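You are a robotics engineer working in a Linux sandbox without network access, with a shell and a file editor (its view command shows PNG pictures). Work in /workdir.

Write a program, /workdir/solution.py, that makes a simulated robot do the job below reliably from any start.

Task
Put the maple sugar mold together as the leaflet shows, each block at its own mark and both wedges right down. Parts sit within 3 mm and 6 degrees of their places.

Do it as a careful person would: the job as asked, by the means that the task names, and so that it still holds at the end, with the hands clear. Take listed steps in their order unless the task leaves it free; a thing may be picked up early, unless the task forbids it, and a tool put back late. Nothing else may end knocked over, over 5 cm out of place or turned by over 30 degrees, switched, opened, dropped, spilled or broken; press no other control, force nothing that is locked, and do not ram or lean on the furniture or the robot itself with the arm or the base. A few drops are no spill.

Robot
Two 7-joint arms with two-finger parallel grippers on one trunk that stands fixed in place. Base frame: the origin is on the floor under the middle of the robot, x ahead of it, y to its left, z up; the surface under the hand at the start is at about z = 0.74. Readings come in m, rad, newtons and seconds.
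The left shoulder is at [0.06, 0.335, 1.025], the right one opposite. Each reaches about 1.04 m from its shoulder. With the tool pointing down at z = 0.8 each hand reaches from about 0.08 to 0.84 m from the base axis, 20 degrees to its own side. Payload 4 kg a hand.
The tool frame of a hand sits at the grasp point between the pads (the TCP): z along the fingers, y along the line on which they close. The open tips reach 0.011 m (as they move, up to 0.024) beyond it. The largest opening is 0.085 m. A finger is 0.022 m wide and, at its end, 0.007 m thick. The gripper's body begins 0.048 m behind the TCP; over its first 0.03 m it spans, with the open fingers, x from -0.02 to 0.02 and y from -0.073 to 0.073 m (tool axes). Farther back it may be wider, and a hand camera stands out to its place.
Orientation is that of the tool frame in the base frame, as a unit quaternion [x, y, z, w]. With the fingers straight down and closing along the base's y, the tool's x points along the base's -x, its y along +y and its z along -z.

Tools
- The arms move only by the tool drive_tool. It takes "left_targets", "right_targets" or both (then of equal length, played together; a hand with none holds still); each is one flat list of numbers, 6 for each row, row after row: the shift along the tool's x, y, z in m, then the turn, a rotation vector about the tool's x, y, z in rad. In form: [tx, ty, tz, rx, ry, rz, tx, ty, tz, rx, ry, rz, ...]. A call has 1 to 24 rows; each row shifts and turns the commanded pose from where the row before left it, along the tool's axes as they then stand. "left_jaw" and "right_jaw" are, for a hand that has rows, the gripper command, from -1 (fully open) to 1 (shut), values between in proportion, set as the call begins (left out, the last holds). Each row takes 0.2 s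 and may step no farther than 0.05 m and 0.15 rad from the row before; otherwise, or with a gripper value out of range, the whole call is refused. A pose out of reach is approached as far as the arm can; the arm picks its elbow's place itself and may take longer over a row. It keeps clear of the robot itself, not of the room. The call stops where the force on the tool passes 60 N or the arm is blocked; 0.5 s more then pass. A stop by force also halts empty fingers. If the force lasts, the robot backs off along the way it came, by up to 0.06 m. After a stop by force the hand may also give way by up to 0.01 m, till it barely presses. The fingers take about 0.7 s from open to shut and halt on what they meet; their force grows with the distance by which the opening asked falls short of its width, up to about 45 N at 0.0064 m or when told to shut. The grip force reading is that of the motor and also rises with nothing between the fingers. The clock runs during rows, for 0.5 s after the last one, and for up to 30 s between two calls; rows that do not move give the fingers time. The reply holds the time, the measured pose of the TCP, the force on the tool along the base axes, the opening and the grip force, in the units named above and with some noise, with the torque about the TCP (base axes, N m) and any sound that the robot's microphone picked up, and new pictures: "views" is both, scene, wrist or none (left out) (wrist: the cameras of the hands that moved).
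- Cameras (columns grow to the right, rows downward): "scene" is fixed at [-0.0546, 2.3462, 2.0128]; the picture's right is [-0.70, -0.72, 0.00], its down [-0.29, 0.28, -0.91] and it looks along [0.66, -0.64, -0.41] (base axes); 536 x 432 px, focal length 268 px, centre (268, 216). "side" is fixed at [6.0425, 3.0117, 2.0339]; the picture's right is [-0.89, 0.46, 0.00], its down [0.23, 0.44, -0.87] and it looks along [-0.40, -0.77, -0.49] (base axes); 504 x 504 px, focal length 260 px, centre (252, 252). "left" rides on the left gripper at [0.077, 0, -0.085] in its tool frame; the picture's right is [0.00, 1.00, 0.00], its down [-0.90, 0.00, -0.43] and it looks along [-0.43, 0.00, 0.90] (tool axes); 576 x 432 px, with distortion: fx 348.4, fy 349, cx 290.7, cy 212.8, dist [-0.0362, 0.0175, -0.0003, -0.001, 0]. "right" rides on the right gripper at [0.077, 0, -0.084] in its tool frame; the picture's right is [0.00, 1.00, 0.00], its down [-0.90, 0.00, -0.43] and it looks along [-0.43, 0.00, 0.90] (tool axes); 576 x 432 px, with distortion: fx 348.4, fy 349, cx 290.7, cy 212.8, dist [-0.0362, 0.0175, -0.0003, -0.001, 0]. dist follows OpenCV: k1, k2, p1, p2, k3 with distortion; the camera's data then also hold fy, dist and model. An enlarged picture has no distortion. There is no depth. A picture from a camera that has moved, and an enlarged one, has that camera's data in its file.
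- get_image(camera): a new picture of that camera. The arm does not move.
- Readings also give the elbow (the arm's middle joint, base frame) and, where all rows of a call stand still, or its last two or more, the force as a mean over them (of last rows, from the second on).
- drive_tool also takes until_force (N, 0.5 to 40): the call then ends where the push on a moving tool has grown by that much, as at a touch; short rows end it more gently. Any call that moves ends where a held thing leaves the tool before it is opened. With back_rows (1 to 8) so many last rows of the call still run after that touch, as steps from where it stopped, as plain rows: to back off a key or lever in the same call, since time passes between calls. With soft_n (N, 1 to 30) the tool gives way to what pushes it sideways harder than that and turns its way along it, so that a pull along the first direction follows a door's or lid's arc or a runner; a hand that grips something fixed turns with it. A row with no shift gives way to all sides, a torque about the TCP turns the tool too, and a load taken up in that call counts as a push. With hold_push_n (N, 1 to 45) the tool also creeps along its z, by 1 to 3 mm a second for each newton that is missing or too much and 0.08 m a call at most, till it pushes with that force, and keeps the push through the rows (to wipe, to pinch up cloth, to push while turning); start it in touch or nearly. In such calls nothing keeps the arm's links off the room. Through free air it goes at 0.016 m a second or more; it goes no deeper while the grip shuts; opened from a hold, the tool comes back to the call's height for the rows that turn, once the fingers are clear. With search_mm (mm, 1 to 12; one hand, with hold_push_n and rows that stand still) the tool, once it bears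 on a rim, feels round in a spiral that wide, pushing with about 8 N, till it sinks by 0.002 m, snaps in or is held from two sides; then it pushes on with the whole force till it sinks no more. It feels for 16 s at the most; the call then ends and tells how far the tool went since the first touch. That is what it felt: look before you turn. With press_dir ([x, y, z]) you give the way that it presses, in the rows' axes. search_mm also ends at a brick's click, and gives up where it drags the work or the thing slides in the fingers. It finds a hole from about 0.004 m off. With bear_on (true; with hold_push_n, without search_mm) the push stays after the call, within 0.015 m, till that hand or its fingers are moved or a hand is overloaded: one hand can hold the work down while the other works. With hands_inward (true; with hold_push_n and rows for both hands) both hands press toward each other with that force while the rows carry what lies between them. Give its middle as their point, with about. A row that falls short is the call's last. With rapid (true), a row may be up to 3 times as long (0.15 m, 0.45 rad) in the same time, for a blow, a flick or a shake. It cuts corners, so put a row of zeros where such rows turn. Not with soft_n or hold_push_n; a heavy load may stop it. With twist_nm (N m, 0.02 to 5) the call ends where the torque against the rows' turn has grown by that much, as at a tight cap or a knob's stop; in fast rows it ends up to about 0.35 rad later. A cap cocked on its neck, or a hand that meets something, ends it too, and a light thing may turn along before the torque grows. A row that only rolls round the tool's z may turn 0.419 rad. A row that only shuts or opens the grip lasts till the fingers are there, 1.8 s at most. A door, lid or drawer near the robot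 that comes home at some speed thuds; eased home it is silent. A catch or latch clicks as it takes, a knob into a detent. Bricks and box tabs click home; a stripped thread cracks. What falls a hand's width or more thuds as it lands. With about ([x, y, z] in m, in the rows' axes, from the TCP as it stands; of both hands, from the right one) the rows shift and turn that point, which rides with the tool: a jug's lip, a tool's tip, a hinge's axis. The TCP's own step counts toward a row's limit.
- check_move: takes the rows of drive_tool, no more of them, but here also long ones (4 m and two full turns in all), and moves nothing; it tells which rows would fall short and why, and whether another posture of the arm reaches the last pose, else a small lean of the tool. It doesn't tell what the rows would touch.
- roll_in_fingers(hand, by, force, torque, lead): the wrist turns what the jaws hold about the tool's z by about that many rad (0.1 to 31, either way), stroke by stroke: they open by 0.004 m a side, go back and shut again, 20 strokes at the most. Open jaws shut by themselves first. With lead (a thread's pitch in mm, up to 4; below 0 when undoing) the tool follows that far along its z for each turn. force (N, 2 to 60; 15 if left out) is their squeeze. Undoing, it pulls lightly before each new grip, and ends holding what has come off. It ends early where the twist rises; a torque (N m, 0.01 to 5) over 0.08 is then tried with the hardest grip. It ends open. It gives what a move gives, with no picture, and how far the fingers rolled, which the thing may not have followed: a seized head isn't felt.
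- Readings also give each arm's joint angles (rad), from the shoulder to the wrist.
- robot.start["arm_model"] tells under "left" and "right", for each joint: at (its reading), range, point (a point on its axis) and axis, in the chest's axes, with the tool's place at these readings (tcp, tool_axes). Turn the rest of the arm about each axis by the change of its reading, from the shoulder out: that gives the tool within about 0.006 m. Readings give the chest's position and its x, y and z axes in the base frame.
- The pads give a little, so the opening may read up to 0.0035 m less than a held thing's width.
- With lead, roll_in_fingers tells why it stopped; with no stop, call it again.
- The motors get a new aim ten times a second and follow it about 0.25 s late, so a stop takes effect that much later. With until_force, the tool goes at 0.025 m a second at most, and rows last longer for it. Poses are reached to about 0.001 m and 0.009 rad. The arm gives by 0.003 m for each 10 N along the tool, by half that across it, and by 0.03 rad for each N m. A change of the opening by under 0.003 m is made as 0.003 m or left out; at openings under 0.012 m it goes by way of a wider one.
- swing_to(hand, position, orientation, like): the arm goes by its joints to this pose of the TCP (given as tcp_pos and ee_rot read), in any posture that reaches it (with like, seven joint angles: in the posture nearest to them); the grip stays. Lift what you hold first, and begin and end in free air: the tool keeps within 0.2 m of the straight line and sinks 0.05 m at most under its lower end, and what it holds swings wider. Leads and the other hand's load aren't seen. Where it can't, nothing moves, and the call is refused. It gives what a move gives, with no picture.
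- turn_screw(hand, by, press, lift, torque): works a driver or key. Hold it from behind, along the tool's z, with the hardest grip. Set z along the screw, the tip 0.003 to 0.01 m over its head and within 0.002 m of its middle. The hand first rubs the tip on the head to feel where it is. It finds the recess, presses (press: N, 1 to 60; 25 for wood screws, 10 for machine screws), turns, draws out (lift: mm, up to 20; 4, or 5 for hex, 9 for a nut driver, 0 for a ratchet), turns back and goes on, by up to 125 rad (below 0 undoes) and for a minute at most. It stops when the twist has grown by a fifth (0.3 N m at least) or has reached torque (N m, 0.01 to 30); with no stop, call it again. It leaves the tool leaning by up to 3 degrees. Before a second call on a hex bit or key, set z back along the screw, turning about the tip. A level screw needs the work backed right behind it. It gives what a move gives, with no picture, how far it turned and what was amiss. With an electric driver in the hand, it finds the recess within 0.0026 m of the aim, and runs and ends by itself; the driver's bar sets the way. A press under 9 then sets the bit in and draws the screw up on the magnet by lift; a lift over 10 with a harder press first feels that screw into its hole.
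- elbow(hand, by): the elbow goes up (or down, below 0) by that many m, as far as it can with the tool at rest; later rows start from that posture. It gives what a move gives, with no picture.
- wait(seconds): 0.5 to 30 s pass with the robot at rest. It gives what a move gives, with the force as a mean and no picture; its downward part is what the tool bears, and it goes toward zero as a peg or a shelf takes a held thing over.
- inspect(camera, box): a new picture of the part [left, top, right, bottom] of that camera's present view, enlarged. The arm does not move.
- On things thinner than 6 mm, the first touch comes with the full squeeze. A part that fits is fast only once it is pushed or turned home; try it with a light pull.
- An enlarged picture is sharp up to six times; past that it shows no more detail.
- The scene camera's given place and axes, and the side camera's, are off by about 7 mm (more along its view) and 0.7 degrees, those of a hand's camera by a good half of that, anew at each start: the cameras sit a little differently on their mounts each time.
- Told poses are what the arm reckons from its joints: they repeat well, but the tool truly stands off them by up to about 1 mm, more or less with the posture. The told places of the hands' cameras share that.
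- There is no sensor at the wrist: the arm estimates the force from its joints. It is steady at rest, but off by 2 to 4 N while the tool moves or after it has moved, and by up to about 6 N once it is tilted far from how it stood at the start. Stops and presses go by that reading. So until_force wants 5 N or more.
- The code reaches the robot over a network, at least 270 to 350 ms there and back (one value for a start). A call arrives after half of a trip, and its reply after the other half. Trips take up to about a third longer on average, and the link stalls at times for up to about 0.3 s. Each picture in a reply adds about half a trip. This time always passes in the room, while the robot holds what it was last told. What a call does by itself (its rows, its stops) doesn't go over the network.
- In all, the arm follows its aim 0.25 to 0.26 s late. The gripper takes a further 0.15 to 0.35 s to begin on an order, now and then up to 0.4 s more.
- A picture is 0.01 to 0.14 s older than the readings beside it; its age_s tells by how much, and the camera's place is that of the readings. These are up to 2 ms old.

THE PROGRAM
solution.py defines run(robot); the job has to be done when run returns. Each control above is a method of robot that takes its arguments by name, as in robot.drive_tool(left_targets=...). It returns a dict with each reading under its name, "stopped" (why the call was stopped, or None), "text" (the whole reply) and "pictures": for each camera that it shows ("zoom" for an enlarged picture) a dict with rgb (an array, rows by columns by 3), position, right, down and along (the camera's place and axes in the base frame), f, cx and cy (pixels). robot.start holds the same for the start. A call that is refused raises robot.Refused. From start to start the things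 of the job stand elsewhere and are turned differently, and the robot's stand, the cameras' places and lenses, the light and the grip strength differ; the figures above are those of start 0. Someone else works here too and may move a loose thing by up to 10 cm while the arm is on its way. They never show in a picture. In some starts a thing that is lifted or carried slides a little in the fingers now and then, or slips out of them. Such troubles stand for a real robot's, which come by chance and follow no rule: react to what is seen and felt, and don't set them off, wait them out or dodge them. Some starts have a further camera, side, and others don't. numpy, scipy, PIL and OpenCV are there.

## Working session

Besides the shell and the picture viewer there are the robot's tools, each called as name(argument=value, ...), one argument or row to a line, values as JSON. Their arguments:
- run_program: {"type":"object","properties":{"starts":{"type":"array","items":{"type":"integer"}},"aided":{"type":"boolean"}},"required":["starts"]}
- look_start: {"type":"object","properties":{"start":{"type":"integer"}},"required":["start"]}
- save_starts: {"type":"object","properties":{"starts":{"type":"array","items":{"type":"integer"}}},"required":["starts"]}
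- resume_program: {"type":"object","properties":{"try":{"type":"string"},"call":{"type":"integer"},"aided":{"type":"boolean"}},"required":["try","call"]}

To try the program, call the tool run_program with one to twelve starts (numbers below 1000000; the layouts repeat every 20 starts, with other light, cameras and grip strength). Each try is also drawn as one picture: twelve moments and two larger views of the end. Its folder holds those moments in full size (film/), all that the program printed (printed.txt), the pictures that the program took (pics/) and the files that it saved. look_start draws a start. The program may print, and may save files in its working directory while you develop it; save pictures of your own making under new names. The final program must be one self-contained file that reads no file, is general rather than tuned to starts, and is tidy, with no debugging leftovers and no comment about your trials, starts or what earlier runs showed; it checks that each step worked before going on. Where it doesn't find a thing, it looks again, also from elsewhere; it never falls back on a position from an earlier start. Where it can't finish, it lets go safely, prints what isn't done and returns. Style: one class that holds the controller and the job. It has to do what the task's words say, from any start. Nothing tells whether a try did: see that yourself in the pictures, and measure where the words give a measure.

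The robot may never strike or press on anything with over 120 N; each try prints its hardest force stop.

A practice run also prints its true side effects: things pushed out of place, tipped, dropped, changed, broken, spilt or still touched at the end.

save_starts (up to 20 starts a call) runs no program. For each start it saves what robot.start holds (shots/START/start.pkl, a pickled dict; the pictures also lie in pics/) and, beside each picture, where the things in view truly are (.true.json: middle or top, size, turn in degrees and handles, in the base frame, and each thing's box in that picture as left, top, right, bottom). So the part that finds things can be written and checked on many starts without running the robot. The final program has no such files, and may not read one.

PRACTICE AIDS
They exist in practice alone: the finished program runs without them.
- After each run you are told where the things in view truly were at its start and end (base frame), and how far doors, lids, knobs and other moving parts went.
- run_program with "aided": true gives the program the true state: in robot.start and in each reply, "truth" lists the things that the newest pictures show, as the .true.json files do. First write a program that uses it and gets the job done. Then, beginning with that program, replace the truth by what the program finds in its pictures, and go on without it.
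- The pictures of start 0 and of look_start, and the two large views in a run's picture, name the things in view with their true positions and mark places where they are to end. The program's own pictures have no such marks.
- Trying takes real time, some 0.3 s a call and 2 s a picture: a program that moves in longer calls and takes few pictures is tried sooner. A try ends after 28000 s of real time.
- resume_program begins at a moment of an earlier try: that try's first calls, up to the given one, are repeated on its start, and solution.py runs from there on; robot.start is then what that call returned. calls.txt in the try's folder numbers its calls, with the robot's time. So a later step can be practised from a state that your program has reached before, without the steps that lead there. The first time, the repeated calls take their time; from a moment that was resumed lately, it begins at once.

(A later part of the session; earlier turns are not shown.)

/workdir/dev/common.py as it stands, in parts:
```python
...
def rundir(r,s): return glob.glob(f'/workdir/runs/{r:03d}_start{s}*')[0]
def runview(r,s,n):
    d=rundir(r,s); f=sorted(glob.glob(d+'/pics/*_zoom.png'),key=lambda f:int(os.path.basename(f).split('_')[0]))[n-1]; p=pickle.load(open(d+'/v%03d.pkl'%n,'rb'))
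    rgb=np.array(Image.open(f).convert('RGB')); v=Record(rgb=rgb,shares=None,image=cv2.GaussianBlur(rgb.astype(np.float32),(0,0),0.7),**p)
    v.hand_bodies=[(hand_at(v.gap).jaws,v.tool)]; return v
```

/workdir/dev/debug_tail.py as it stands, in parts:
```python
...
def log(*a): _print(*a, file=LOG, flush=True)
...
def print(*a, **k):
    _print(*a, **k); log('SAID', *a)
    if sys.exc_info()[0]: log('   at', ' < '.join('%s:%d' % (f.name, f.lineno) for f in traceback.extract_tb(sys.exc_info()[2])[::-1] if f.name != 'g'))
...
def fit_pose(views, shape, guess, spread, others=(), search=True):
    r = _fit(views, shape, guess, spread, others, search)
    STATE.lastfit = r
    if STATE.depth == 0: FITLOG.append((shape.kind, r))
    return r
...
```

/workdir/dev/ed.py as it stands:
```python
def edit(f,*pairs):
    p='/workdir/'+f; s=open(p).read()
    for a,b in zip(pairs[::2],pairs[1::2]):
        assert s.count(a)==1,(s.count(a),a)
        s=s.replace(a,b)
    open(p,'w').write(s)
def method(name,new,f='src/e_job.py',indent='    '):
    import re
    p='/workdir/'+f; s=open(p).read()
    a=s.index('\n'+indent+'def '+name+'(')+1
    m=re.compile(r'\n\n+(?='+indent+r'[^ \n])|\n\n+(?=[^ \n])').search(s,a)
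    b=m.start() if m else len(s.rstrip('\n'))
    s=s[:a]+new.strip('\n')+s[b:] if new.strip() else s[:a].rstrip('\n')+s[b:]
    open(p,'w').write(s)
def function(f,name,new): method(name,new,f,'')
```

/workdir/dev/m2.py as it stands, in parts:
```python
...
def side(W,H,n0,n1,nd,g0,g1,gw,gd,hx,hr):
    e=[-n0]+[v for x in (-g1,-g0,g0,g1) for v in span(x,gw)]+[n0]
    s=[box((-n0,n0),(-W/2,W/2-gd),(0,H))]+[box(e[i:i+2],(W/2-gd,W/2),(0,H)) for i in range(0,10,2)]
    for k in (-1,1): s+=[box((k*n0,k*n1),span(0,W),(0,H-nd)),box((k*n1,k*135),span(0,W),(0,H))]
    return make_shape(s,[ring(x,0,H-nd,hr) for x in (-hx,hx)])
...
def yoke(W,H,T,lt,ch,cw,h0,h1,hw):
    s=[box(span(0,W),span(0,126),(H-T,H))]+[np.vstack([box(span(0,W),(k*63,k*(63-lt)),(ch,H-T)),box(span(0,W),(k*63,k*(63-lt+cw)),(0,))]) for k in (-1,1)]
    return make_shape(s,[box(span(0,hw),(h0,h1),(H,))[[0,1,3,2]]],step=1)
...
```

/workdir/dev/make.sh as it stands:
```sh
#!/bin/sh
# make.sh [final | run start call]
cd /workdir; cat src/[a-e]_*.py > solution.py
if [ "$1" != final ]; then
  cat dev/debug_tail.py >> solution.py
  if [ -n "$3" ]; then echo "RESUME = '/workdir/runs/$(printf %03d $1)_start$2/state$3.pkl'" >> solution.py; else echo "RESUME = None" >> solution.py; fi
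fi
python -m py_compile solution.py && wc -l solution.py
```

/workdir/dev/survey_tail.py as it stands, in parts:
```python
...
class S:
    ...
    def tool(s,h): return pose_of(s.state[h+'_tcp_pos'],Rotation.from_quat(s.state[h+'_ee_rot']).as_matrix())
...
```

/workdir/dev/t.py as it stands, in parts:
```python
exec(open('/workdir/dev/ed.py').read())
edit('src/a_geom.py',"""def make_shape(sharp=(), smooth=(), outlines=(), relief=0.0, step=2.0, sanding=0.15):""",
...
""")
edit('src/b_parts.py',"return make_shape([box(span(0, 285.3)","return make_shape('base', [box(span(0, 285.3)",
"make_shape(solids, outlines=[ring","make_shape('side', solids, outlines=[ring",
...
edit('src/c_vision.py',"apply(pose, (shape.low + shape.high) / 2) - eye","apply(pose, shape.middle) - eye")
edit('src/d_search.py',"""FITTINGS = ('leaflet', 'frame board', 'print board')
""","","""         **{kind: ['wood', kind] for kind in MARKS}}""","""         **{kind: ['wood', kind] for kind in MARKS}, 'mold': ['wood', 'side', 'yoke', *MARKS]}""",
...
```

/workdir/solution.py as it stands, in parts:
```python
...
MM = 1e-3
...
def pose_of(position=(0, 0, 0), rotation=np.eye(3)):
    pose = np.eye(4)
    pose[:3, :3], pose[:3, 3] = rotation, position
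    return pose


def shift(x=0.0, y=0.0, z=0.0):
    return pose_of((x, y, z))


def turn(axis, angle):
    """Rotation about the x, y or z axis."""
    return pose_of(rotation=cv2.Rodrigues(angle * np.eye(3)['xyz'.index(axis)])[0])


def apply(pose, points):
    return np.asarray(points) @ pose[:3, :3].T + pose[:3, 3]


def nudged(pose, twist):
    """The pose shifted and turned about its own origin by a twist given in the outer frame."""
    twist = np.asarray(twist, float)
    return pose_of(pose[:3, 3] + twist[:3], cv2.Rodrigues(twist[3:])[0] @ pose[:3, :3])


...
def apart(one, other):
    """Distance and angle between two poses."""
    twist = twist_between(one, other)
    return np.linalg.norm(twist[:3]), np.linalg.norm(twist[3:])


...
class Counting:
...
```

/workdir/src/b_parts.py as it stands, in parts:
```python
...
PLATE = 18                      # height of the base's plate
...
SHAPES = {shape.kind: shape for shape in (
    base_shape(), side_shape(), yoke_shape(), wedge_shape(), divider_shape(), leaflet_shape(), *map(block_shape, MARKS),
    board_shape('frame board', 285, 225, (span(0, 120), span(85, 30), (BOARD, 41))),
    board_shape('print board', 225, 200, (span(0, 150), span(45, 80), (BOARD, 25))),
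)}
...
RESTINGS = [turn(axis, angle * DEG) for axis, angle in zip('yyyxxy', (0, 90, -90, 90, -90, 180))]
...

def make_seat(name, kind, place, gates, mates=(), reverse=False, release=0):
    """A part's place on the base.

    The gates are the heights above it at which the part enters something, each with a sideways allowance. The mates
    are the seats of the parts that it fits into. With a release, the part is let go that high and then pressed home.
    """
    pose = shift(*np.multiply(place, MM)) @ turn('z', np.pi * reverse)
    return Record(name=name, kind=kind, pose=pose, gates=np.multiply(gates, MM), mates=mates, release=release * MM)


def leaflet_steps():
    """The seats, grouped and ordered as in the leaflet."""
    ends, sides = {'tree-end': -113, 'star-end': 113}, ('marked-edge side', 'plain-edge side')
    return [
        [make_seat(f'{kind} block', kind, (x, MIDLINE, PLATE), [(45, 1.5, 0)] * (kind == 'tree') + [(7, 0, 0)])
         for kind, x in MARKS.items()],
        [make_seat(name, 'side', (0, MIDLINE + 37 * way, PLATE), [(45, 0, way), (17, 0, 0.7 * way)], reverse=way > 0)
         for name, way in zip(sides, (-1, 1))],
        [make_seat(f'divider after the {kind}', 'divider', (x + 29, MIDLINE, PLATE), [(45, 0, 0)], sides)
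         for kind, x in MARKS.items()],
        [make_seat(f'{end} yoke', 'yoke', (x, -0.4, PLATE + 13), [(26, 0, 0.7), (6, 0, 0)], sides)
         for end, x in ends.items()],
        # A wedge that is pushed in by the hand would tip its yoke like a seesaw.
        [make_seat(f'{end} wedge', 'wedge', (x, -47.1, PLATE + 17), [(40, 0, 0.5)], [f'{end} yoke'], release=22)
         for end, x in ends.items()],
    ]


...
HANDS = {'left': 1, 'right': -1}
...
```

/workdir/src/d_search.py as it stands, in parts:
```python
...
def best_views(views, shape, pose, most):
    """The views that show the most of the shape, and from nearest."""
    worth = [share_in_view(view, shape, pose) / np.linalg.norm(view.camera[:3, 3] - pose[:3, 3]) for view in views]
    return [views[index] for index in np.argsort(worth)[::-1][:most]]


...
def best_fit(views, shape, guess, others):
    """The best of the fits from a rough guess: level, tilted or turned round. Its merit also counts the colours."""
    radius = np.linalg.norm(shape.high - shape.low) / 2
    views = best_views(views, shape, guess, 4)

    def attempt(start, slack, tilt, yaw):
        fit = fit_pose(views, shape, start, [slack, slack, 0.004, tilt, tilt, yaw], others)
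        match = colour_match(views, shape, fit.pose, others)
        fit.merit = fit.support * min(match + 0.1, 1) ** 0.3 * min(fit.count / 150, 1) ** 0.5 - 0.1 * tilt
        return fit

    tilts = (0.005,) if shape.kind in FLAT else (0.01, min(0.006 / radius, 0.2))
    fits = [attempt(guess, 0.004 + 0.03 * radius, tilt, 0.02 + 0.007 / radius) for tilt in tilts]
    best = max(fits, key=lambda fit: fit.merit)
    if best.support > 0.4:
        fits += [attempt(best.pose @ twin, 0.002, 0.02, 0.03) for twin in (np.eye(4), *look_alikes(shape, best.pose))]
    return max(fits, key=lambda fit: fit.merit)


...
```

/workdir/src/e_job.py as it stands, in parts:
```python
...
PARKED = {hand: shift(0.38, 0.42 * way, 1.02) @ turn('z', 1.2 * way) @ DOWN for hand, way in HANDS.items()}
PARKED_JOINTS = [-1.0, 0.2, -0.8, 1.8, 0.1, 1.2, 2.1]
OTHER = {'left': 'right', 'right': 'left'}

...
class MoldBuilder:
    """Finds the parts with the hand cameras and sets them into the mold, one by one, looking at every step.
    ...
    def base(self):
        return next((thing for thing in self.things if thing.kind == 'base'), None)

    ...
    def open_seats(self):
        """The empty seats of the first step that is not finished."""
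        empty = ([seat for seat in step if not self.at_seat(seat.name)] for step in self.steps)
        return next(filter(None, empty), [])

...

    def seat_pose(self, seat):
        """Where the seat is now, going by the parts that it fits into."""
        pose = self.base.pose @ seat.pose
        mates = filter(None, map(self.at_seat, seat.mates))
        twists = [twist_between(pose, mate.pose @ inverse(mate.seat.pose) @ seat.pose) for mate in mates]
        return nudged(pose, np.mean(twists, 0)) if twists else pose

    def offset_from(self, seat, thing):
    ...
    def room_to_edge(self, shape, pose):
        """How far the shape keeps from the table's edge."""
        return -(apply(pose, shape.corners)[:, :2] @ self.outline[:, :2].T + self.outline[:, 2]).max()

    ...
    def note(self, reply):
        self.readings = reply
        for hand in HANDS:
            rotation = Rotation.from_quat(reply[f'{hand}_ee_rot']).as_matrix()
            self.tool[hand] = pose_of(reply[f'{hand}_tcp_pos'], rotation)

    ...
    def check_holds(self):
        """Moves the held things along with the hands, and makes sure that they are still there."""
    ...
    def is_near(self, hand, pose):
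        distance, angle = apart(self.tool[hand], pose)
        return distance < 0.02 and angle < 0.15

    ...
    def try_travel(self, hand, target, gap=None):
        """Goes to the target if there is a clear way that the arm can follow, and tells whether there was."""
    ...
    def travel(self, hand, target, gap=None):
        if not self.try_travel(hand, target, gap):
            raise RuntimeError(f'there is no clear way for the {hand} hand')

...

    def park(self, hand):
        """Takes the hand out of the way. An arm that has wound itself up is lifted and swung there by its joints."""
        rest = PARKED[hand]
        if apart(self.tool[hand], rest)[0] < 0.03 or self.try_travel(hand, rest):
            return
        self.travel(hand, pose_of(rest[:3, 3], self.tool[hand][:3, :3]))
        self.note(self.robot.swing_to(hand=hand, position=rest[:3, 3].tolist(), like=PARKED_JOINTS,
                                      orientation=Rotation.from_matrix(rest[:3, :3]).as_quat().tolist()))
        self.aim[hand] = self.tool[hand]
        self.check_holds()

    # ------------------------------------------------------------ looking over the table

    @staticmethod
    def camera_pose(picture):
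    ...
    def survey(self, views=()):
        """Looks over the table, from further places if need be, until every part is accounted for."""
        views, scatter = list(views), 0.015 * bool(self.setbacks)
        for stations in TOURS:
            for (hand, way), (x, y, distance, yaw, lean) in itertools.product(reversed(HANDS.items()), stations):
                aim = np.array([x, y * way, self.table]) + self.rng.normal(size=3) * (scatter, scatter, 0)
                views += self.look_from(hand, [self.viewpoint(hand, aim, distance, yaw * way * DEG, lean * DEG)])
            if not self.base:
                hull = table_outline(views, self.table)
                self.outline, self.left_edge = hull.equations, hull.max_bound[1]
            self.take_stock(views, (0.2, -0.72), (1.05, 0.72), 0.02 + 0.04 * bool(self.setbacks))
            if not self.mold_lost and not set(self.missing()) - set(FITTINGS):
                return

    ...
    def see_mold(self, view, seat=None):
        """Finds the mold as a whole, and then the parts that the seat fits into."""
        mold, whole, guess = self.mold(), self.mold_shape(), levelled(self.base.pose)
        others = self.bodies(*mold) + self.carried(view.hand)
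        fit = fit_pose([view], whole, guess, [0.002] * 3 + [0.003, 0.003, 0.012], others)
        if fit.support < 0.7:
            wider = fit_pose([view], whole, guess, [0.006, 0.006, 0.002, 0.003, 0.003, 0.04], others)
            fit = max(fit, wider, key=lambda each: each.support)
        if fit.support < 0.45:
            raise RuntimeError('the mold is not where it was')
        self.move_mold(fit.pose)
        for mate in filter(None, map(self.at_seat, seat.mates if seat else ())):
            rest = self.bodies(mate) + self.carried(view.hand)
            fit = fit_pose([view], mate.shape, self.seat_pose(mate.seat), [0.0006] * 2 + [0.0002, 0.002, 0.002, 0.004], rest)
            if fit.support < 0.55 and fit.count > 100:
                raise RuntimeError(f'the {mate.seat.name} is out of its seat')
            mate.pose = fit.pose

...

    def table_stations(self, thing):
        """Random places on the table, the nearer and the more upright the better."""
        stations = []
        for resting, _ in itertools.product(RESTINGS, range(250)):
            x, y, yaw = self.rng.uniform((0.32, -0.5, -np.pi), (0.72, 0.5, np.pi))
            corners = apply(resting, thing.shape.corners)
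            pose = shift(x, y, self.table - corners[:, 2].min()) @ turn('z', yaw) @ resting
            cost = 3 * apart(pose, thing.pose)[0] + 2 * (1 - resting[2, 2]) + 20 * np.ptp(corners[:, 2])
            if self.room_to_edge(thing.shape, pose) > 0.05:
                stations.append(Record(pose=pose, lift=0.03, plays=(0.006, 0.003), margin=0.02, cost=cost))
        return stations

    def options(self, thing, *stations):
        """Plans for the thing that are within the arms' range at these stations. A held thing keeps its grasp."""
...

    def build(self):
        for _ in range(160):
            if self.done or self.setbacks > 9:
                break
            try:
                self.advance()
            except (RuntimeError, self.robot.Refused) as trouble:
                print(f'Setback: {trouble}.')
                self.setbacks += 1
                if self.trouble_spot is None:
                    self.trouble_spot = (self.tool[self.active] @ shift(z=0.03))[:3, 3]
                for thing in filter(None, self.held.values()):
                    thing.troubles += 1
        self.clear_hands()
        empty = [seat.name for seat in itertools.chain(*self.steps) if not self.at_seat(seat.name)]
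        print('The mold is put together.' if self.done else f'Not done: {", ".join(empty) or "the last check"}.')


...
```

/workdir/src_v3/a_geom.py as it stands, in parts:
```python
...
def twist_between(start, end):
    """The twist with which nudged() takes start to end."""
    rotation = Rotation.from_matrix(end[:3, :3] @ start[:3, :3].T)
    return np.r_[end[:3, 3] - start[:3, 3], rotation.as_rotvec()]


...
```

View /workdir/pics/t.jpg

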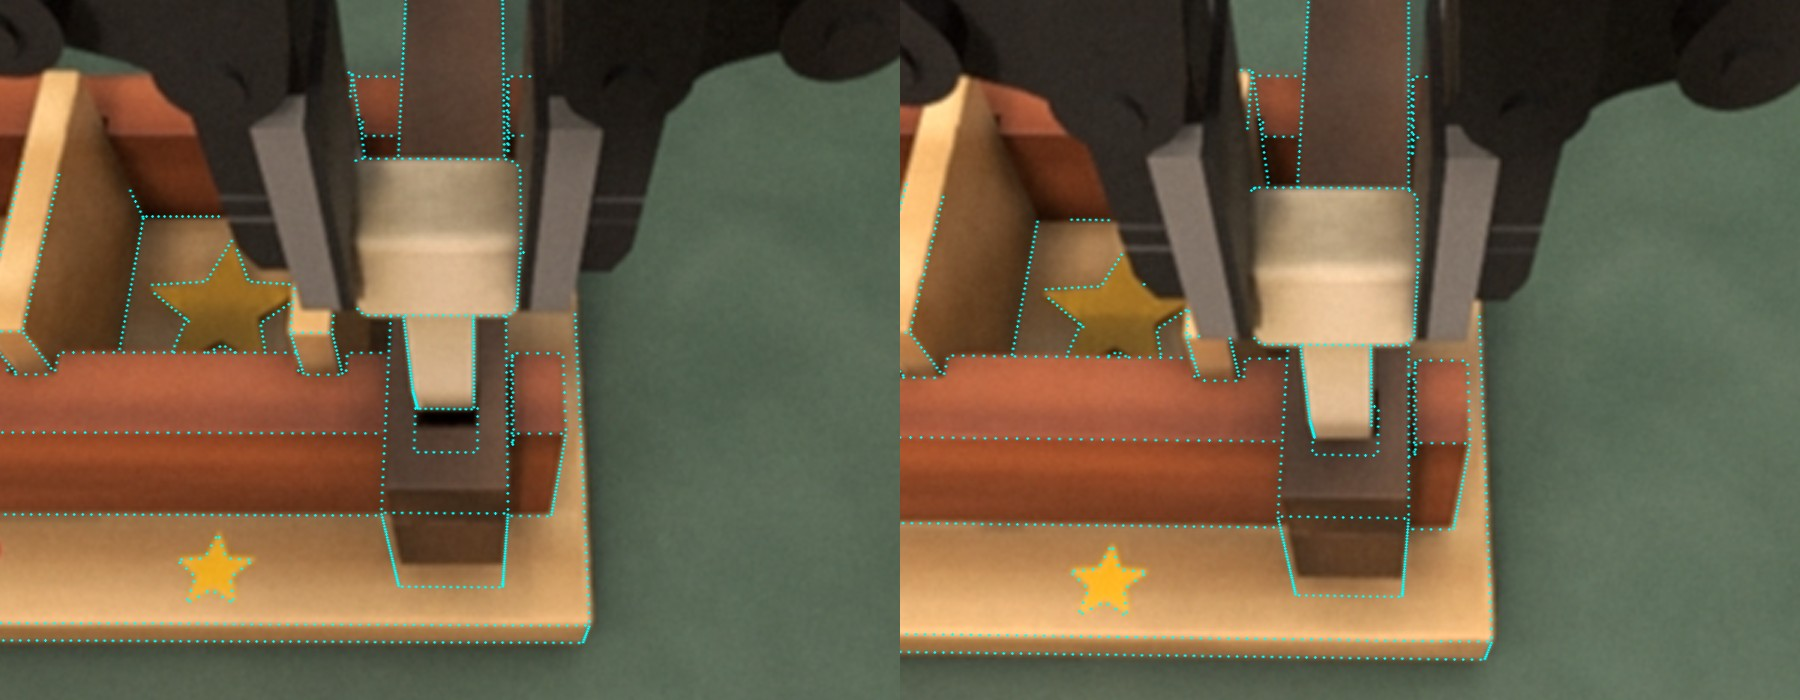

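```bash
cd /workdir && cat > /tmp/t3.py <<'EOF'
exec(open('/workdir/dev/common.py').read())
import re
seats={s.name:s for s in itertools.chain(*leaflet_steps())}
for r,ss in ((20,(1,4,5,6,10,17)),(21,(29,33,34,35,36,38,39,42))):
  for s in ss:
    L=open(rundir(r,s)+'/log.txt').read().split('\n'); n=0; name=None; res={}
    for i,l in enumerate(L):
        if l.startswith('  pic'): n=int(l.split()[1])
        m=re.match(r"CHOOSE wedge \w+ \['(\S+) wedge",l)
        if m: name=m[1]+' yoke'
        if re.match(r'    see base.* yoke',l) and name:
            v=runview(r,s,n); base=[b for b in v.bodies if b[0]=='base'][0][1]
            y=[b for b in v.bodies if b[2]==name][0]; o=[(SHAPES[b[0]],b[1]) for b in v.bodies if b is not y]
            nom=base@seats[name].pose
            rel=lambda p: twist_between(np.eye(4),inverse(nom)@p)[:2]*1e3
            f=fit_pose([v],SHAPES['yoke'],nom,[.002,.002,.0002,.002,.002,.006],o)
            res.setdefault(name[:4],[]).append('%.1f,%.1f>%.1f,%.1f(%.2f)'%(*rel(y[1]),*rel(f.pose),f.support))
    for k,v in res.items(): print(s,k,' '.join(v[:6]))
EOF
python /tmp/t3.py
```

```text
1 star -0.2,0.4>-0.2,0.4(0.95) -0.2,0.4>-0.2,0.5(0.93) -0.2,0.5>-0.2,0.5(0.92) -0.2,0.5>-0.1,0.6(0.85) -0.2,0.5>-0.2,0.5(0.96)
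1 tree -0.4,0.3>-0.5,0.3(0.91) -0.5,0.4>-0.5,0.4(0.91) -0.6,0.2>-0.6,0.2(0.87) -0.8,0.3>-0.8,0.3(0.80) -0.7,0.2>-0.7,0.2(0.91)
4 star -0.5,-0.2>-0.5,-0.3(0.91) -0.5,-0.2>-0.4,-0.3(0.92) -0.5,-0.3>-0.5,-0.4(0.92) -0.5,-0.3>-0.5,-0.4(0.93) -0.2,-0.4>-0.2,-0.5(0.90) -0.3,-0.4>-0.2,-0.5(0.80)
4 tree -0.4,0.2>-0.4,0.2(0.93) -0.5,0.4>-0.5,0.4(0.93) -0.6,1.0>-0.6,1.1(0.91) -0.9,0.7>-0.9,0.8(0.91) -0.9,0.4>-0.8,0.4(0.93)
5 star -0.5,-0.1>-0.5,-0.0(0.89) -0.6,-0.1>-0.6,-0.1(0.90) -0.5,-0.2>-0.5,-0.1(0.89) -0.6,-0.6>-0.6,1.7(0.78) -0.6,-1.0>-0.6,1.5(0.86)
5 tree 0.2,0.3>0.3,0.6(0.94) 0.2,0.3>0.3,0.5(0.95) 0.2,-1.0>0.2,-1.5(0.92) 0.2,-0.9>0.2,0.0(0.85) 0.2,-1.0>0.2,0.1(0.92)
6 tree 0.2,-0.5>0.2,-0.5(0.85) 0.2,-0.5>0.2,-0.5(0.84) 0.2,-0.0>0.2,0.0(0.81) 0.4,0.0>0.5,0.0(0.78) 0.3,0.0>0.3,0.0(0.86)
6 star 0.5,0.2>0.5,0.1(0.93) 0.5,0.1>0.5,0.0(0.93) 0.6,0.5>0.6,0.6(0.93) 0.4,0.4>0.5,0.4(0.79) 0.5,0.2>0.5,0.2(0.88)
10 star 0.3,-0.4>0.3,-0.3(0.90) 0.4,-0.4>0.4,-0.3(0.90) 0.4,-0.5>0.4,-0.5(0.88) 0.4,-0.5>0.4,-0.5(0.81) 0.4,-0.5>0.4,-0.5(0.91)
10 tree 0.2,0.4>0.1,0.5(0.89) 0.3,0.5>0.3,0.6(0.87) 0.4,1.1>0.4,1.2(0.90) 0.5,-0.1>0.5,0.3(0.81) 0.5,-0.2>0.6,1.1(0.88)
17 star -0.2,0.4>-0.2,0.4(0.95) -0.2,0.4>-0.2,0.5(0.93) -0.2,0.5>-0.2,0.5(0.92) -0.2,0.5>-0.1,0.6(0.85) -0.2,0.5>-0.2,0.5(0.96)
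17 tree -0.4,0.3>-0.5,0.3(0.91) -0.5,0.4>-0.5,0.4(0.91) -0.6,0.2>-0.6,0.2(0.87) -0.8,0.3>-0.8,0.3(0.80) -0.7,0.2>-0.7,0.2(0.91)
29 star -0.5,0.8>-0.5,0.9(0.88) -0.4,0.7>-0.4,0.8(0.86) -0.5,0.1>-0.5,0.9(0.85) -0.7,0.5>-0.6,0.5(0.85) -0.9,0.2>-0.9,0.2(0.95)
29 tree -0.5,0.2>-0.5,0.3(0.86) -0.6,0.3>-0.5,0.4(0.88) -0.6,0.4>-0.6,0.6(0.87) -0.8,0.4>-0.7,0.5(0.81) -0.8,0.3>-0.8,0.4(0.92)
33 star 0.4,-0.1>0.5,-0.1(0.93) 0.5,-0.1>0.5,-0.2(0.92) 0.3,-0.2>0.3,-0.2(0.91) 0.5,-0.2>0.4,-0.2(0.83) 0.2,-0.2>0.2,-0.2(0.94)
33 tree 0.5,-0.1>0.5,-0.1(0.88) 0.5,-0.1>0.5,-0.1(0.89) 0.5,0.1>0.5,0.2(0.87) 0.3,0.2>0.3,0.3(0.81) 0.4,0.2>0.4,0.2(0.89)
34 star -0.6,0.1>-0.6,0.1(0.91) -0.7,0.2>-0.7,0.2(0.88) -0.6,0.6>-0.6,0.7(0.87) -0.6,0.5>-0.6,0.6(0.88) -0.7,0.4>-0.7,0.4(0.91)
34 tree -0.4,-0.2>-0.4,-0.2(0.89) -0.5,-0.3>-0.5,-0.3(0.91) -0.5,0.0>-0.5,0.1(0.92) -0.0,0.3>-0.1,0.3(0.81) -0.2,0.3>-0.3,0.3(0.93)
35 tree 0.3,0.3>0.3,0.4(0.92) 0.2,0.3>0.3,0.3(0.92) -0.0,-0.2>-0.0,-0.3(0.92) -0.3,-0.3>-0.3,-0.3(0.87) -0.3,-0.3>-0.3,-0.3(0.94)
35 star -0.0,0.3>0.0,0.3(0.92) -0.0,0.2>0.0,0.2(0.91) 0.0,0.0>0.1,0.0(0.88) 0.0,1.0>0.1,1.6(0.81) 0.2,0.7>0.2,1.1(0.90)
36 star -0.5,-0.2>-0.5,-0.2(0.89) -0.6,-0.3>-0.6,-0.3(0.89) -0.4,-0.2>-0.4,-0.1(0.87) -0.4,0.1>-0.4,1.1(0.81) -0.3,0.1>-0.3,0.5(0.86)
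36 tree -0.5,0.7>-0.5,0.8(0.90) -0.5,0.6>-0.5,0.7(0.90) -0.5,-0.1>-0.5,1.1(0.88) -0.5,-0.1>-0.5,1.4(0.80) -0.5,0.9>-0.5,0.7(0.90)
38 tree -0.3,-0.1>-0.3,-0.0(0.89) -0.3,-0.1>-0.3,-0.0(0.90) -0.2,-0.7>-0.2,-0.1(0.85) -0.3,0.6>-0.3,1.1(0.83) -0.5,0.6>-0.5,0.3(0.91)
38 star -0.5,-0.5>-0.6,-0.5(0.93) -0.5,-0.5>-0.5,-0.5(0.92) -0.2,-0.3>-0.2,-0.2(0.92) -0.1,-0.3>-0.0,-0.3(0.85) -0.1,-0.4>-0.1,-0.4(0.95)
39 tree 0.3,0.8>0.3,1.1(0.85) 0.4,0.7>0.4,0.9(0.82) 0.3,-0.2>0.3,1.0(0.88) 0.4,-0.2>0.4,0.6(0.77) 0.4,-0.2>0.5,0.1(0.84)
39 star 0.2,-0.3>0.2,-0.3(0.89) 0.3,-0.2>0.3,-0.1(0.87) 0.2,-0.2>0.2,-0.2(0.86) 0.3,-0.2>0.3,-0.2(0.80) 0.4,-0.4>0.4,-0.4(0.89)
42 tree -0.3,0.5>-0.3,0.5(0.94) -0.4,0.4>-0.4,0.5(0.90) -0.5,-0.0>-0.5,0.1(0.88) -0.6,0.8>-0.7,0.9(0.89) -0.6,0.3>-0.6,0.3(0.95)
42 star -0.1,-0.7>-0.1,-0.7(0.89) 0.0,-0.7>0.0,-0.7(0.87) -0.4,-0.3>-0.4,-1.6(0.85) -0.5,-0.4>-0.5,1.5(0.85) -0.5,-0.3>-0.5,0.0(0.90)
```

```bash
cd /workdir && cp -r src src_v4 && cat > /tmp/e2.py <<'EOF'
exec(open('/workdir/dev/ed.py').read())
edit('src/d_search.py',
"""    \"\"\"The best of the fits from a rough guess: level, tilted or turned round. Its merit also counts the colours.\"\"\"
    radius = np.linalg.norm(shape.high - shape.low) / 2
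    views = best_views(views, shape, guess, 4)
""","""    \"\"\"The best of the fits from a rough guess: level, tilted or turned round. Its merit also counts the colours.

    The bare base is sought before the cameras are calibrated, when views still disagree, and so in one view.
    \"\"\"
    radius = np.linalg.norm(shape.high - shape.low) / 2
    views = best_views(views, shape, guess, 1 if shape.kind == 'base' else 4)
""")
edit('src/b_parts.py',
"""def make_seat(name, kind, place, gates, mates=(), reverse=False, release=0):
    \"\"\"A part's place on the base.

    The gates are the heights above it at which the part enters something, each with a sideways allowance. The mates
    are the seats of the parts that it fits into. With a release, the part is let go that high and then pressed home.
    \"\"\"
    pose = shift(*np.multiply(place, MM)) @ turn('z', np.pi * reverse)
    return Record(name=name, kind=kind, pose=pose, gates=np.multiply(gates, MM), mates=mates, release=release * MM)
""","""def make_seat(name, kind, place, gates, mates=(), follow=1.0, reverse=False, release=0):
    \"\"\"A part's place on the base.

    The gates are the heights above it at which the part enters something, each with a sideways allowance. The mates
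    are the seats of the parts that it fits into; across the base, it follows this share of their offset. With a
    release, the part is let go that high and then pressed home.
    \"\"\"
    return Record(name=name, kind=kind, pose=shift(*np.multiply(place, MM)) @ turn('z', np.pi * reverse),
                  gates=np.multiply(gates, MM), mates=mates, follow=follow, release=release * MM)
""",
"""        # A wedge that is pushed in by the hand would tip its yoke like a seesaw.
        [make_seat(f'{end} wedge', 'wedge', (x, -47.1, PLATE + 17), [(40, 0, 0.5)], [f'{end} yoke'], release=22)
""","""        # A wedge enters midway between its yoke's leg and the side. Pushed in by the hand, it would tip the yoke.
        [make_seat(f'{end} wedge', 'wedge', (x, -47.1, PLATE + 17), [(40, 0, 0.5)], [f'{end} yoke'], 0.5, release=22)
""")
edit('src/e_job.py',
"PARKED_JOINTS = [-1.0, 0.2, -0.8, 1.8, 0.1, 1.2, 2.1]\n","USUAL_JOINTS = np.array([-0.3, 0.4, -0.7, 1.5, 0.3, 1.3, 2.4])      # a posture with room at every joint\n",
"""        self.note(self.robot.swing_to(hand=hand, position=rest[:3, 3].tolist(), like=PARKED_JOINTS,
                                      orientation=Rotation.from_matrix(rest[:3, :3]).as_quat().tolist()))
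        self.aim[hand] = self.tool[hand]
        self.check_holds()
""","""        self.swing(hand, rest)

    def swing(self, hand, pose):
        \"\"\"Goes through free air by the joints, to reach the pose in the usual posture.\"\"\"
        self.note(self.robot.swing_to(hand=hand, position=pose[:3, 3].tolist(), like=USUAL_JOINTS.tolist(),
                                      orientation=Rotation.from_matrix(pose[:3, :3]).as_quat().tolist()))
        self.aim[hand] = self.tool[hand]
        self.check_holds()

    def untwist_arms(self):
        for hand in HANDS:
            if np.abs(self.readings[f'{hand}_joint angles'] - USUAL_JOINTS).max() > 1.5:
                with suppress(self.robot.Refused):
                    self.swing(hand, self.tool[hand])
""",
"""    def build(self):
""","""    def build(self):
        self.untwist_arms()
""",
"""            fit = fit_pose([view], mate.shape, self.seat_pose(mate.seat), [0.0006] * 2 + [0.0002, 0.002, 0.002, 0.004], rest)
""","""            play = 0.002 if mate.kind == 'yoke' else 0.0006
            spread = [play, play, 0.0002, 0.002, 0.002, 0.005]
            fit = fit_pose([view], mate.shape, self.seat_pose(mate.seat), spread, rest)
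""")
method('seat_pose','''
    def seat_pose(self, seat):
        """Where the seat is now, going by the parts that it fits into."""
        into, mates = inverse(self.base.pose), filter(None, map(self.at_seat, seat.mates))
        twists = [twist_between(seat.pose, into @ mate.pose @ inverse(mate.seat.pose) @ seat.pose) for mate in mates]
        return self.base.pose @ nudged(seat.pose, np.mean(twists or [np.zeros(6)], 0) * [1, seat.follow, 1, 1, 1, 1])
''')
method('table_stations','''
    def table_stations(self, thing):
        """Random places on the table: the more upright, the lower and the nearer to the open seats, the better."""
        stations, goal = [], self.seat_pose(self.open_seats()[0]) if self.open_seats() else thing.pose
        for resting, _ in itertools.product(RESTINGS, range(250)):
            x, y, yaw = self.rng.uniform((0.32, -0.5, -np.pi), (0.72, 0.5, np.pi))
            corners = apply(resting, thing.shape.corners)
            pose = shift(x, y, self.table - corners[:, 2].min()) @ turn('z', yaw) @ resting
            cost = 3 * apart(pose, goal)[0] + 2 * (1 - resting[2, 2]) + 20 * np.ptp(corners[:, 2])
            if self.room_to_edge(thing.shape, pose) > 0.05:
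                stations.append(Record(pose=pose, lift=0.03, plays=(0.006, 0.003), margin=0.03, cost=cost))
        return stations
''')
EOF
python /tmp/e2.py && dev/make.sh && cat >> solution.py <<'EOF'
def run(robot):
    job = MoldBuilder(Counting(robot))
    show = lambda: print([np.round(job.readings[h + '_joint angles'], 1) for h in HANDS], [job.tool[h][:3, 3] for h in HANDS], job.readings['t'])
    show(); job.untwist_arms(); show()
    for h in HANDS: job.park(h)
    show()
EOF
```

```text
1889 solution.py
```

run_program(
  starts=[28,102,104,110],
)

```text
start 28: the program ran to its end; ended at 16 s after 5 calls; force stops 0; side effects: none; picture: runs/023_start28/film.png
truly, at the start (base frame, m): mold base middle [0.573, 0.054, 0.771], turned -174.0 degrees; tree block middle [0.553, -0.329, 0.76], turned -96.0 degrees; heart block middle [0.568, -0.132, 0.758], turned -106.0 degrees; star block middle [0.547, -0.246, 0.76], turned -90.0 degrees; divider middle [0.678, -0.199, 0.783], turned -92.0 degrees; divider middle [0.676, -0.259, 0.783], turned -92.0 degrees; divider middle [0.674, -0.319, 0.783], turned -92.0 degrees; mold side middle [0.533, 0.378, 0.773], turned -91.0 degrees; yoke middle [0.735, 0.474, 0.768], turned 117.0 degrees; wedge middle [0.709, 0.409, 0.781], turned -91.0 degrees; mold side middle [0.585, 0.377, 0.773], turned 89.0 degrees; yoke middle [0.676, 0.224, 0.768], turned -43.0 degrees; wedge middle [0.707, 0.339, 0.781], turned -91.0 degrees; mold frame board middle [0.623, 0.376, 0.76], turned -91.0 degrees; mold print board middle [0.631, -0.258, 0.752], turned -92.0 degrees
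truly, at the end (base frame, m): mold base middle [0.573, 0.054, 0.771], turned -174.0 degrees; tree block middle [0.553, -0.329, 0.76], turned -96.0 degrees; heart block middle [0.568, -0.132, 0.758], turned -106.0 degrees; star block middle [0.547, -0.246, 0.76], turned -90.0 degrees; divider middle [0.678, -0.199, 0.783], turned -92.0 degrees; divider middle [0.676, -0.259, 0.783], turned -92.0 degrees; divider middle [0.674, -0.319, 0.783], turned -92.0 degrees; mold side middle [0.533, 0.378, 0.773], turned -91.0 degrees; yoke middle [0.735, 0.474, 0.768], turned 117.0 degrees; wedge middle [0.709, 0.409, 0.781], turned -91.0 degrees; mold side middle [0.585, 0.377, 0.773], turned 89.0 degrees; yoke middle [0.676, 0.224, 0.768], turned -43.0 degrees; wedge middle [0.707, 0.339, 0.781], turned -91.0 degrees; mold frame board middle [0.623, 0.376, 0.76], turned -91.0 degrees; mold print board middle [0.631, -0.258, 0.752], turned -92.0 degrees; battery charger middle [0.51, 0.83, 0.89], turned 90.0 degrees
[array([ 2.4, -0.9,  1.4,  1.7,  0.9,  1.6,  2.2]), array([ 0.1,  0.4, -0.6,  1.5,  0.2,  1.3,  2.4])] [array([0.47, 0.27, 1.  ]), array([ 0.45, -0.11,  1.03])] 0.0
[array([-0.6,  0.5, -1.1,  1.6,  0.4,  1.3,  2.6]), array([ 0.1,  0.4, -0.6,  1.5,  0.2,  1.3,  2.4])] [array([0.47, 0.27, 1.  ]), array([ 0.45, -0.11,  1.03])] 8.4
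[array([-1. ,  0.2, -0.8,  1.8,  0.1,  1.2,  2.1]), array([-0.4,  0.1, -0.2,  1.8,  0. ,  1.2,  2.2])] [array([0.38, 0.42, 1.02]), array([ 0.38, -0.42,  1.02])] 15.3

start 102: the program ran to its end; ended at 16 s after 5 calls; force stops 0; side effects: none; picture: runs/023_start102/film.png
truly, at the start (base frame, m): mold base middle [0.583, -0.117, 0.771], turned 179.0 degrees; tree block middle [0.476, -0.469, 0.76], turned 178.0 degrees; heart block middle [0.516, -0.282, 0.757], turned 90.0 degrees; star block middle [0.507, -0.405, 0.76], turned -90.0 degrees; divider middle [0.61, -0.345, 0.783], turned -90.0 degrees; divider middle [0.61, -0.405, 0.783], turned -90.0 degrees; divider middle [0.61, -0.465, 0.783], turned -90.0 degrees; mold side middle [0.485, 0.2, 0.773], turned -90.0 degrees; yoke middle [0.62, 0.337, 0.768], turned -43.0 degrees; wedge middle [0.66, 0.235, 0.781], turned -90.0 degrees; mold side middle [0.537, 0.2, 0.773], turned 90.0 degrees; yoke middle [0.692, 0.076, 0.751], turned -132.0 degrees; wedge middle [0.66, 0.165, 0.781], turned -90.0 degrees; mold frame board middle [0.575, 0.2, 0.76], turned -90.0 degrees; mold print board middle [0.565, -0.405, 0.752], turned -90.0 degrees; sugar mold leaflet middle [0.845, -0.104, 0.873], turned -89.0 degrees
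truly, at the end (base frame, m): mold base middle [0.583, -0.117, 0.771], turned 179.0 degrees; tree block middle [0.476, -0.469, 0.76], turned 178.0 degrees; heart block middle [0.516, -0.282, 0.757], turned 90.0 degrees; star block middle [0.507, -0.405, 0.76], turned -90.0 degrees; divider middle [0.61, -0.345, 0.783], turned -90.0 degrees; divider middle [0.61, -0.405, 0.783], turned -90.0 degrees; divider middle [0.61, -0.465, 0.783], turned -90.0 degrees; mold side middle [0.485, 0.2, 0.773], turned -90.0 degrees; yoke middle [0.62, 0.337, 0.768], turned -43.0 degrees; wedge middle [0.66, 0.235, 0.781], turned -90.0 degrees; mold side middle [0.537, 0.2, 0.773], turned 90.0 degrees; yoke middle [0.692, 0.076, 0.751], turned -132.0 degrees; wedge middle [0.66, 0.165, 0.781], turned -90.0 degrees; battery charger middle [0.46, 0.68, 0.89], turned 90.0 degrees; mold print board middle [0.565, -0.405, 0.752], turned -90.0 degrees; lamp battery middle [0.63, 0.62, 0.881], turned -86.0 degrees
[array([ 0.2,  0.6, -0.5,  1.2,  0.3,  1.4,  2.4]), array([ 2.1, -0.6,  1.4,  1.6,  0.6,  1.6,  2.5])] [array([0.54, 0.08, 1.01]), array([ 0.42, -0.34,  1.08])] 0.0
[array([ 0.2,  0.6, -0.5,  1.2,  0.3,  1.4,  2.4]), array([-1. ,  0.4, -1.3,  1.6,  0.4,  1.5,  2.8])] [array([0.54, 0.08, 1.01]), array([ 0.42, -0.34,  1.08])] 8.5
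[array([-0.4,  0.1, -0.2,  1.8,  0. ,  1.2,  2.2]), array([-1.1,  0.2, -1. ,  1.8,  0.2,  1.2,  2. ])] [array([0.38, 0.42, 1.02]), array([ 0.38, -0.42,  1.02])] 15.7

start 104: the program ran to its end; ended at 24 s after 5 calls; force stops 0; side effects: none; picture: runs/023_start104/film.png
truly, at the start (base frame, m): mold base middle [0.734, 0.082, 0.771], turned 89.0 degrees; tree block middle [0.523, -0.265, 0.749], turned 60.0 degrees; heart block middle [0.566, -0.115, 0.76], turned 157.0 degrees; star block middle [0.607, -0.205, 0.76], turned -90.0 degrees; divider middle [0.71, -0.145, 0.783], turned -90.0 degrees; divider middle [0.71, -0.205, 0.783], turned -90.0 degrees; divider middle [0.71, -0.265, 0.783], turned -90.0 degrees; mold side middle [0.582, 0.403, 0.773], turned -90.0 degrees; yoke middle [0.753, 0.544, 0.768], turned 34.0 degrees; mold side middle [0.634, 0.402, 0.773], turned 90.0 degrees; yoke middle [0.731, 0.278, 0.773], turned 108.0 degrees; battery charger middle [0.56, 0.88, 0.89], turned 90.0 degrees; mold print board middle [0.665, -0.205, 0.752], turned -90.0 degrees; lamp battery middle [0.73, 0.82, 0.881], turned -86.0 degrees; lamp battery middle [0.73, 0.9, 0.881], turned -83.0 degrees; wind-up lantern middle [0.53, 1.1, 0.947], turned 90.0 degrees
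truly, at the end (base frame, m): mold base middle [0.734, 0.082, 0.771], turned 89.0 degrees; tree block middle [0.523, -0.265, 0.749], turned 60.0 degrees; heart block middle [0.566, -0.115, 0.76], turned 157.0 degrees; star block middle [0.607, -0.205, 0.76], turned -90.0 degrees; divider middle [0.71, -0.145, 0.783], turned -90.0 degrees; divider middle [0.71, -0.205, 0.783], turned -90.0 degrees; divider middle [0.71, -0.265, 0.783], turned -90.0 degrees; mold side middle [0.582, 0.403, 0.773], turned -90.0 degrees; yoke middle [0.753, 0.544, 0.768], turned 34.0 degrees; mold side middle [0.634, 0.402, 0.773], turned 90.0 degrees; yoke middle [0.731, 0.278, 0.773], turned 108.0 degrees; mold frame board middle [0.672, 0.402, 0.76], turned -90.0 degrees
[array([-0.9,  0.4, -0. ,  1.4,  0. ,  1.3, -2.3]), array([ 0.3,  0.4, -0.4,  1.4,  0.1,  1.4,  2.5])] [array([0.36, 0.69, 1.  ]), array([ 0.45, -0.1 ,  1.06])] 0.0
[array([-1.5,  1.2, -1.9,  1.4,  1.2,  2. ,  3.1]), array([ 0.3,  0.4, -0.4,  1.4,  0.1,  1.4,  2.5])] [array([0.36, 0.69, 1.  ]), array([ 0.45, -0.1 ,  1.06])] 16.2
[array([-1.3,  0.6, -1.6,  1.8,  0.6,  1.4,  1.5]), array([-0.3,  0.1,  0. ,  1.8,  0. ,  1.2,  2.2])] [array([0.38, 0.42, 1.02]), array([ 0.38, -0.42,  1.02])] 23.3

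start 110: the program ran to its end; ended at 23 s after 5 calls; force stops 0; side effects: none; picture: runs/023_start110/film.png
truly, at the start (base frame, m): mold base middle [0.669, -0.12, 0.771], turned 24.0 degrees; tree block middle [0.518, -0.456, 0.755], turned -59.0 degrees; heart block middle [0.605, -0.329, 0.76], turned -95.0 degrees; star block middle [0.599, -0.402, 0.76], turned -95.0 degrees; divider middle [0.707, -0.351, 0.783], turned -95.0 degrees; divider middle [0.702, -0.411, 0.783], turned -95.0 degrees; divider middle [0.697, -0.471, 0.783], turned -95.0 degrees; mold side middle [0.582, 0.319, 0.773], turned 89.0 degrees; yoke middle [0.677, 0.244, 0.773], turned -174.0 degrees; wedge middle [0.764, 0.247, 0.781], turned -87.0 degrees; mold side middle [0.627, 0.33, 0.773], turned 95.0 degrees; yoke middle [0.708, 0.102, 0.773], turned -97.0 degrees; wedge middle [0.768, 0.177, 0.781], turned -87.0 degrees; mold print board middle [0.657, -0.407, 0.752], turned -95.0 degrees; mold frame board middle [0.681, 0.208, 0.76], turned -87.0 degrees
truly, at the end (base frame, m): mold base middle [0.669, -0.12, 0.771], turned 24.0 degrees; tree block middle [0.518, -0.456, 0.755], turned -59.0 degrees; heart block middle [0.605, -0.329, 0.76], turned -95.0 degrees; star block middle [0.599, -0.402, 0.76], turned -95.0 degrees; divider middle [0.707, -0.351, 0.783], turned -95.0 degrees; divider middle [0.702, -0.411, 0.783], turned -95.0 degrees; divider middle [0.697, -0.471, 0.783], turned -95.0 degrees; mold side middle [0.582, 0.319, 0.773], turned 89.0 degrees; yoke middle [0.677, 0.244, 0.773], turned -174.0 degrees; wedge middle [0.764, 0.247, 0.781], turned -87.0 degrees; mold side middle [0.627, 0.33, 0.773], turned 95.0 degrees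; yoke middle [0.708, 0.102, 0.773], turned -97.0 degrees; wedge middle [0.768, 0.177, 0.781], turned -87.0 degrees; battery charger middle [0.56, 0.68, 0.89], turned 90.0 degrees; mold print board middle [0.657, -0.407, 0.752], turned -95.0 degrees; lamp battery middle [0.73, 0.62, 0.881], turned -86.0 degrees
[array([ 0.1,  0.6, -0.6,  1.3,  0.3,  1.4,  2.5]), array([ 0.6,  0.7,  1.3,  1.5, -0.6,  1.4, -2.4])] [array([0.53, 0.13, 1.02]), array([ 0.53, -0.39,  1.  ])] 0.0
[array([ 0.1,  0.6, -0.6,  1.3,  0.3,  1.4,  2.5]), array([-0.8,  0.7, -1.1,  1.4,  0.6,  1.4,  2.8])] [array([0.53, 0.13, 1.02]), array([ 0.53, -0.39,  1.  ])] 15.8
[array([-0.5,  0.1, -0.3,  1.8,  0. ,  1.2,  2.2]), array([-1.1,  0.2, -1. ,  1.8,  0.2,  1.2,  2. ])] [array([0.38, 0.42, 1.02]), array([ 0.38, -0.42,  1.02])] 22.9
```

```bash
cd /workdir && cat > /tmp/e3.py <<'EOF'
exec(open('/workdir/dev/ed.py').read())
method('untwist_arms','')
method('swing','')
method('park','''
    def park(self, hand):
        """Takes the hand out of the way. There an arm that is wound up swings back into its usual posture."""
        rest = PARKED[hand]
        if self.is_near(hand, rest):
            return
        if not self.try_travel(hand, rest):
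            self.travel(hand, pose_of(rest[:3, 3], self.tool[hand][:3, :3]))
        if not self.is_near(hand, rest) or np.abs(self.readings[f'{hand}_joint angles'] - USUAL_JOINTS).max() > 1.5:
            self.note(self.robot.swing_to(hand=hand, position=rest[:3, 3].tolist(), like=USUAL_JOINTS.tolist(),
                                          orientation=Rotation.from_matrix(rest[:3, :3]).as_quat().tolist()))
            self.aim[hand] = self.tool[hand]
            self.check_holds()
''')
edit('src/e_job.py',"        self.untwist_arms()\n","",
"USUAL_JOINTS = np.array([-0.3, 0.4, -0.7, 1.5, 0.3, 1.3, 2.4])      # a posture with room at every joint\n",
"USUAL_JOINTS = np.array([-0.6, 0.2, -0.4, 1.8, 0.1, 1.2, 2.1])      # of a parked arm, with room at every joint\n",
"""        views, scatter = list(views), 0.015 * bool(self.setbacks)
""","""        views, scatter = list(views), 0.015 * bool(self.setbacks)
        for hand in HANDS:
            self.park(hand)
""")
EOF
python /tmp/e3.py && dev/make.sh && cat >> solution.py <<'EOF'
def run(robot):
    job = MoldBuilder(Counting(robot))
    show = lambda: print([np.round(job.readings[h + '_joint angles'], 1) for h in HANDS], [job.readings[h + '_elbow'] for h in HANDS], job.readings['t'])
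    show()
    for h in HANDS: job.park(h)
    show()
EOF
```

```text
1882 solution.py
```

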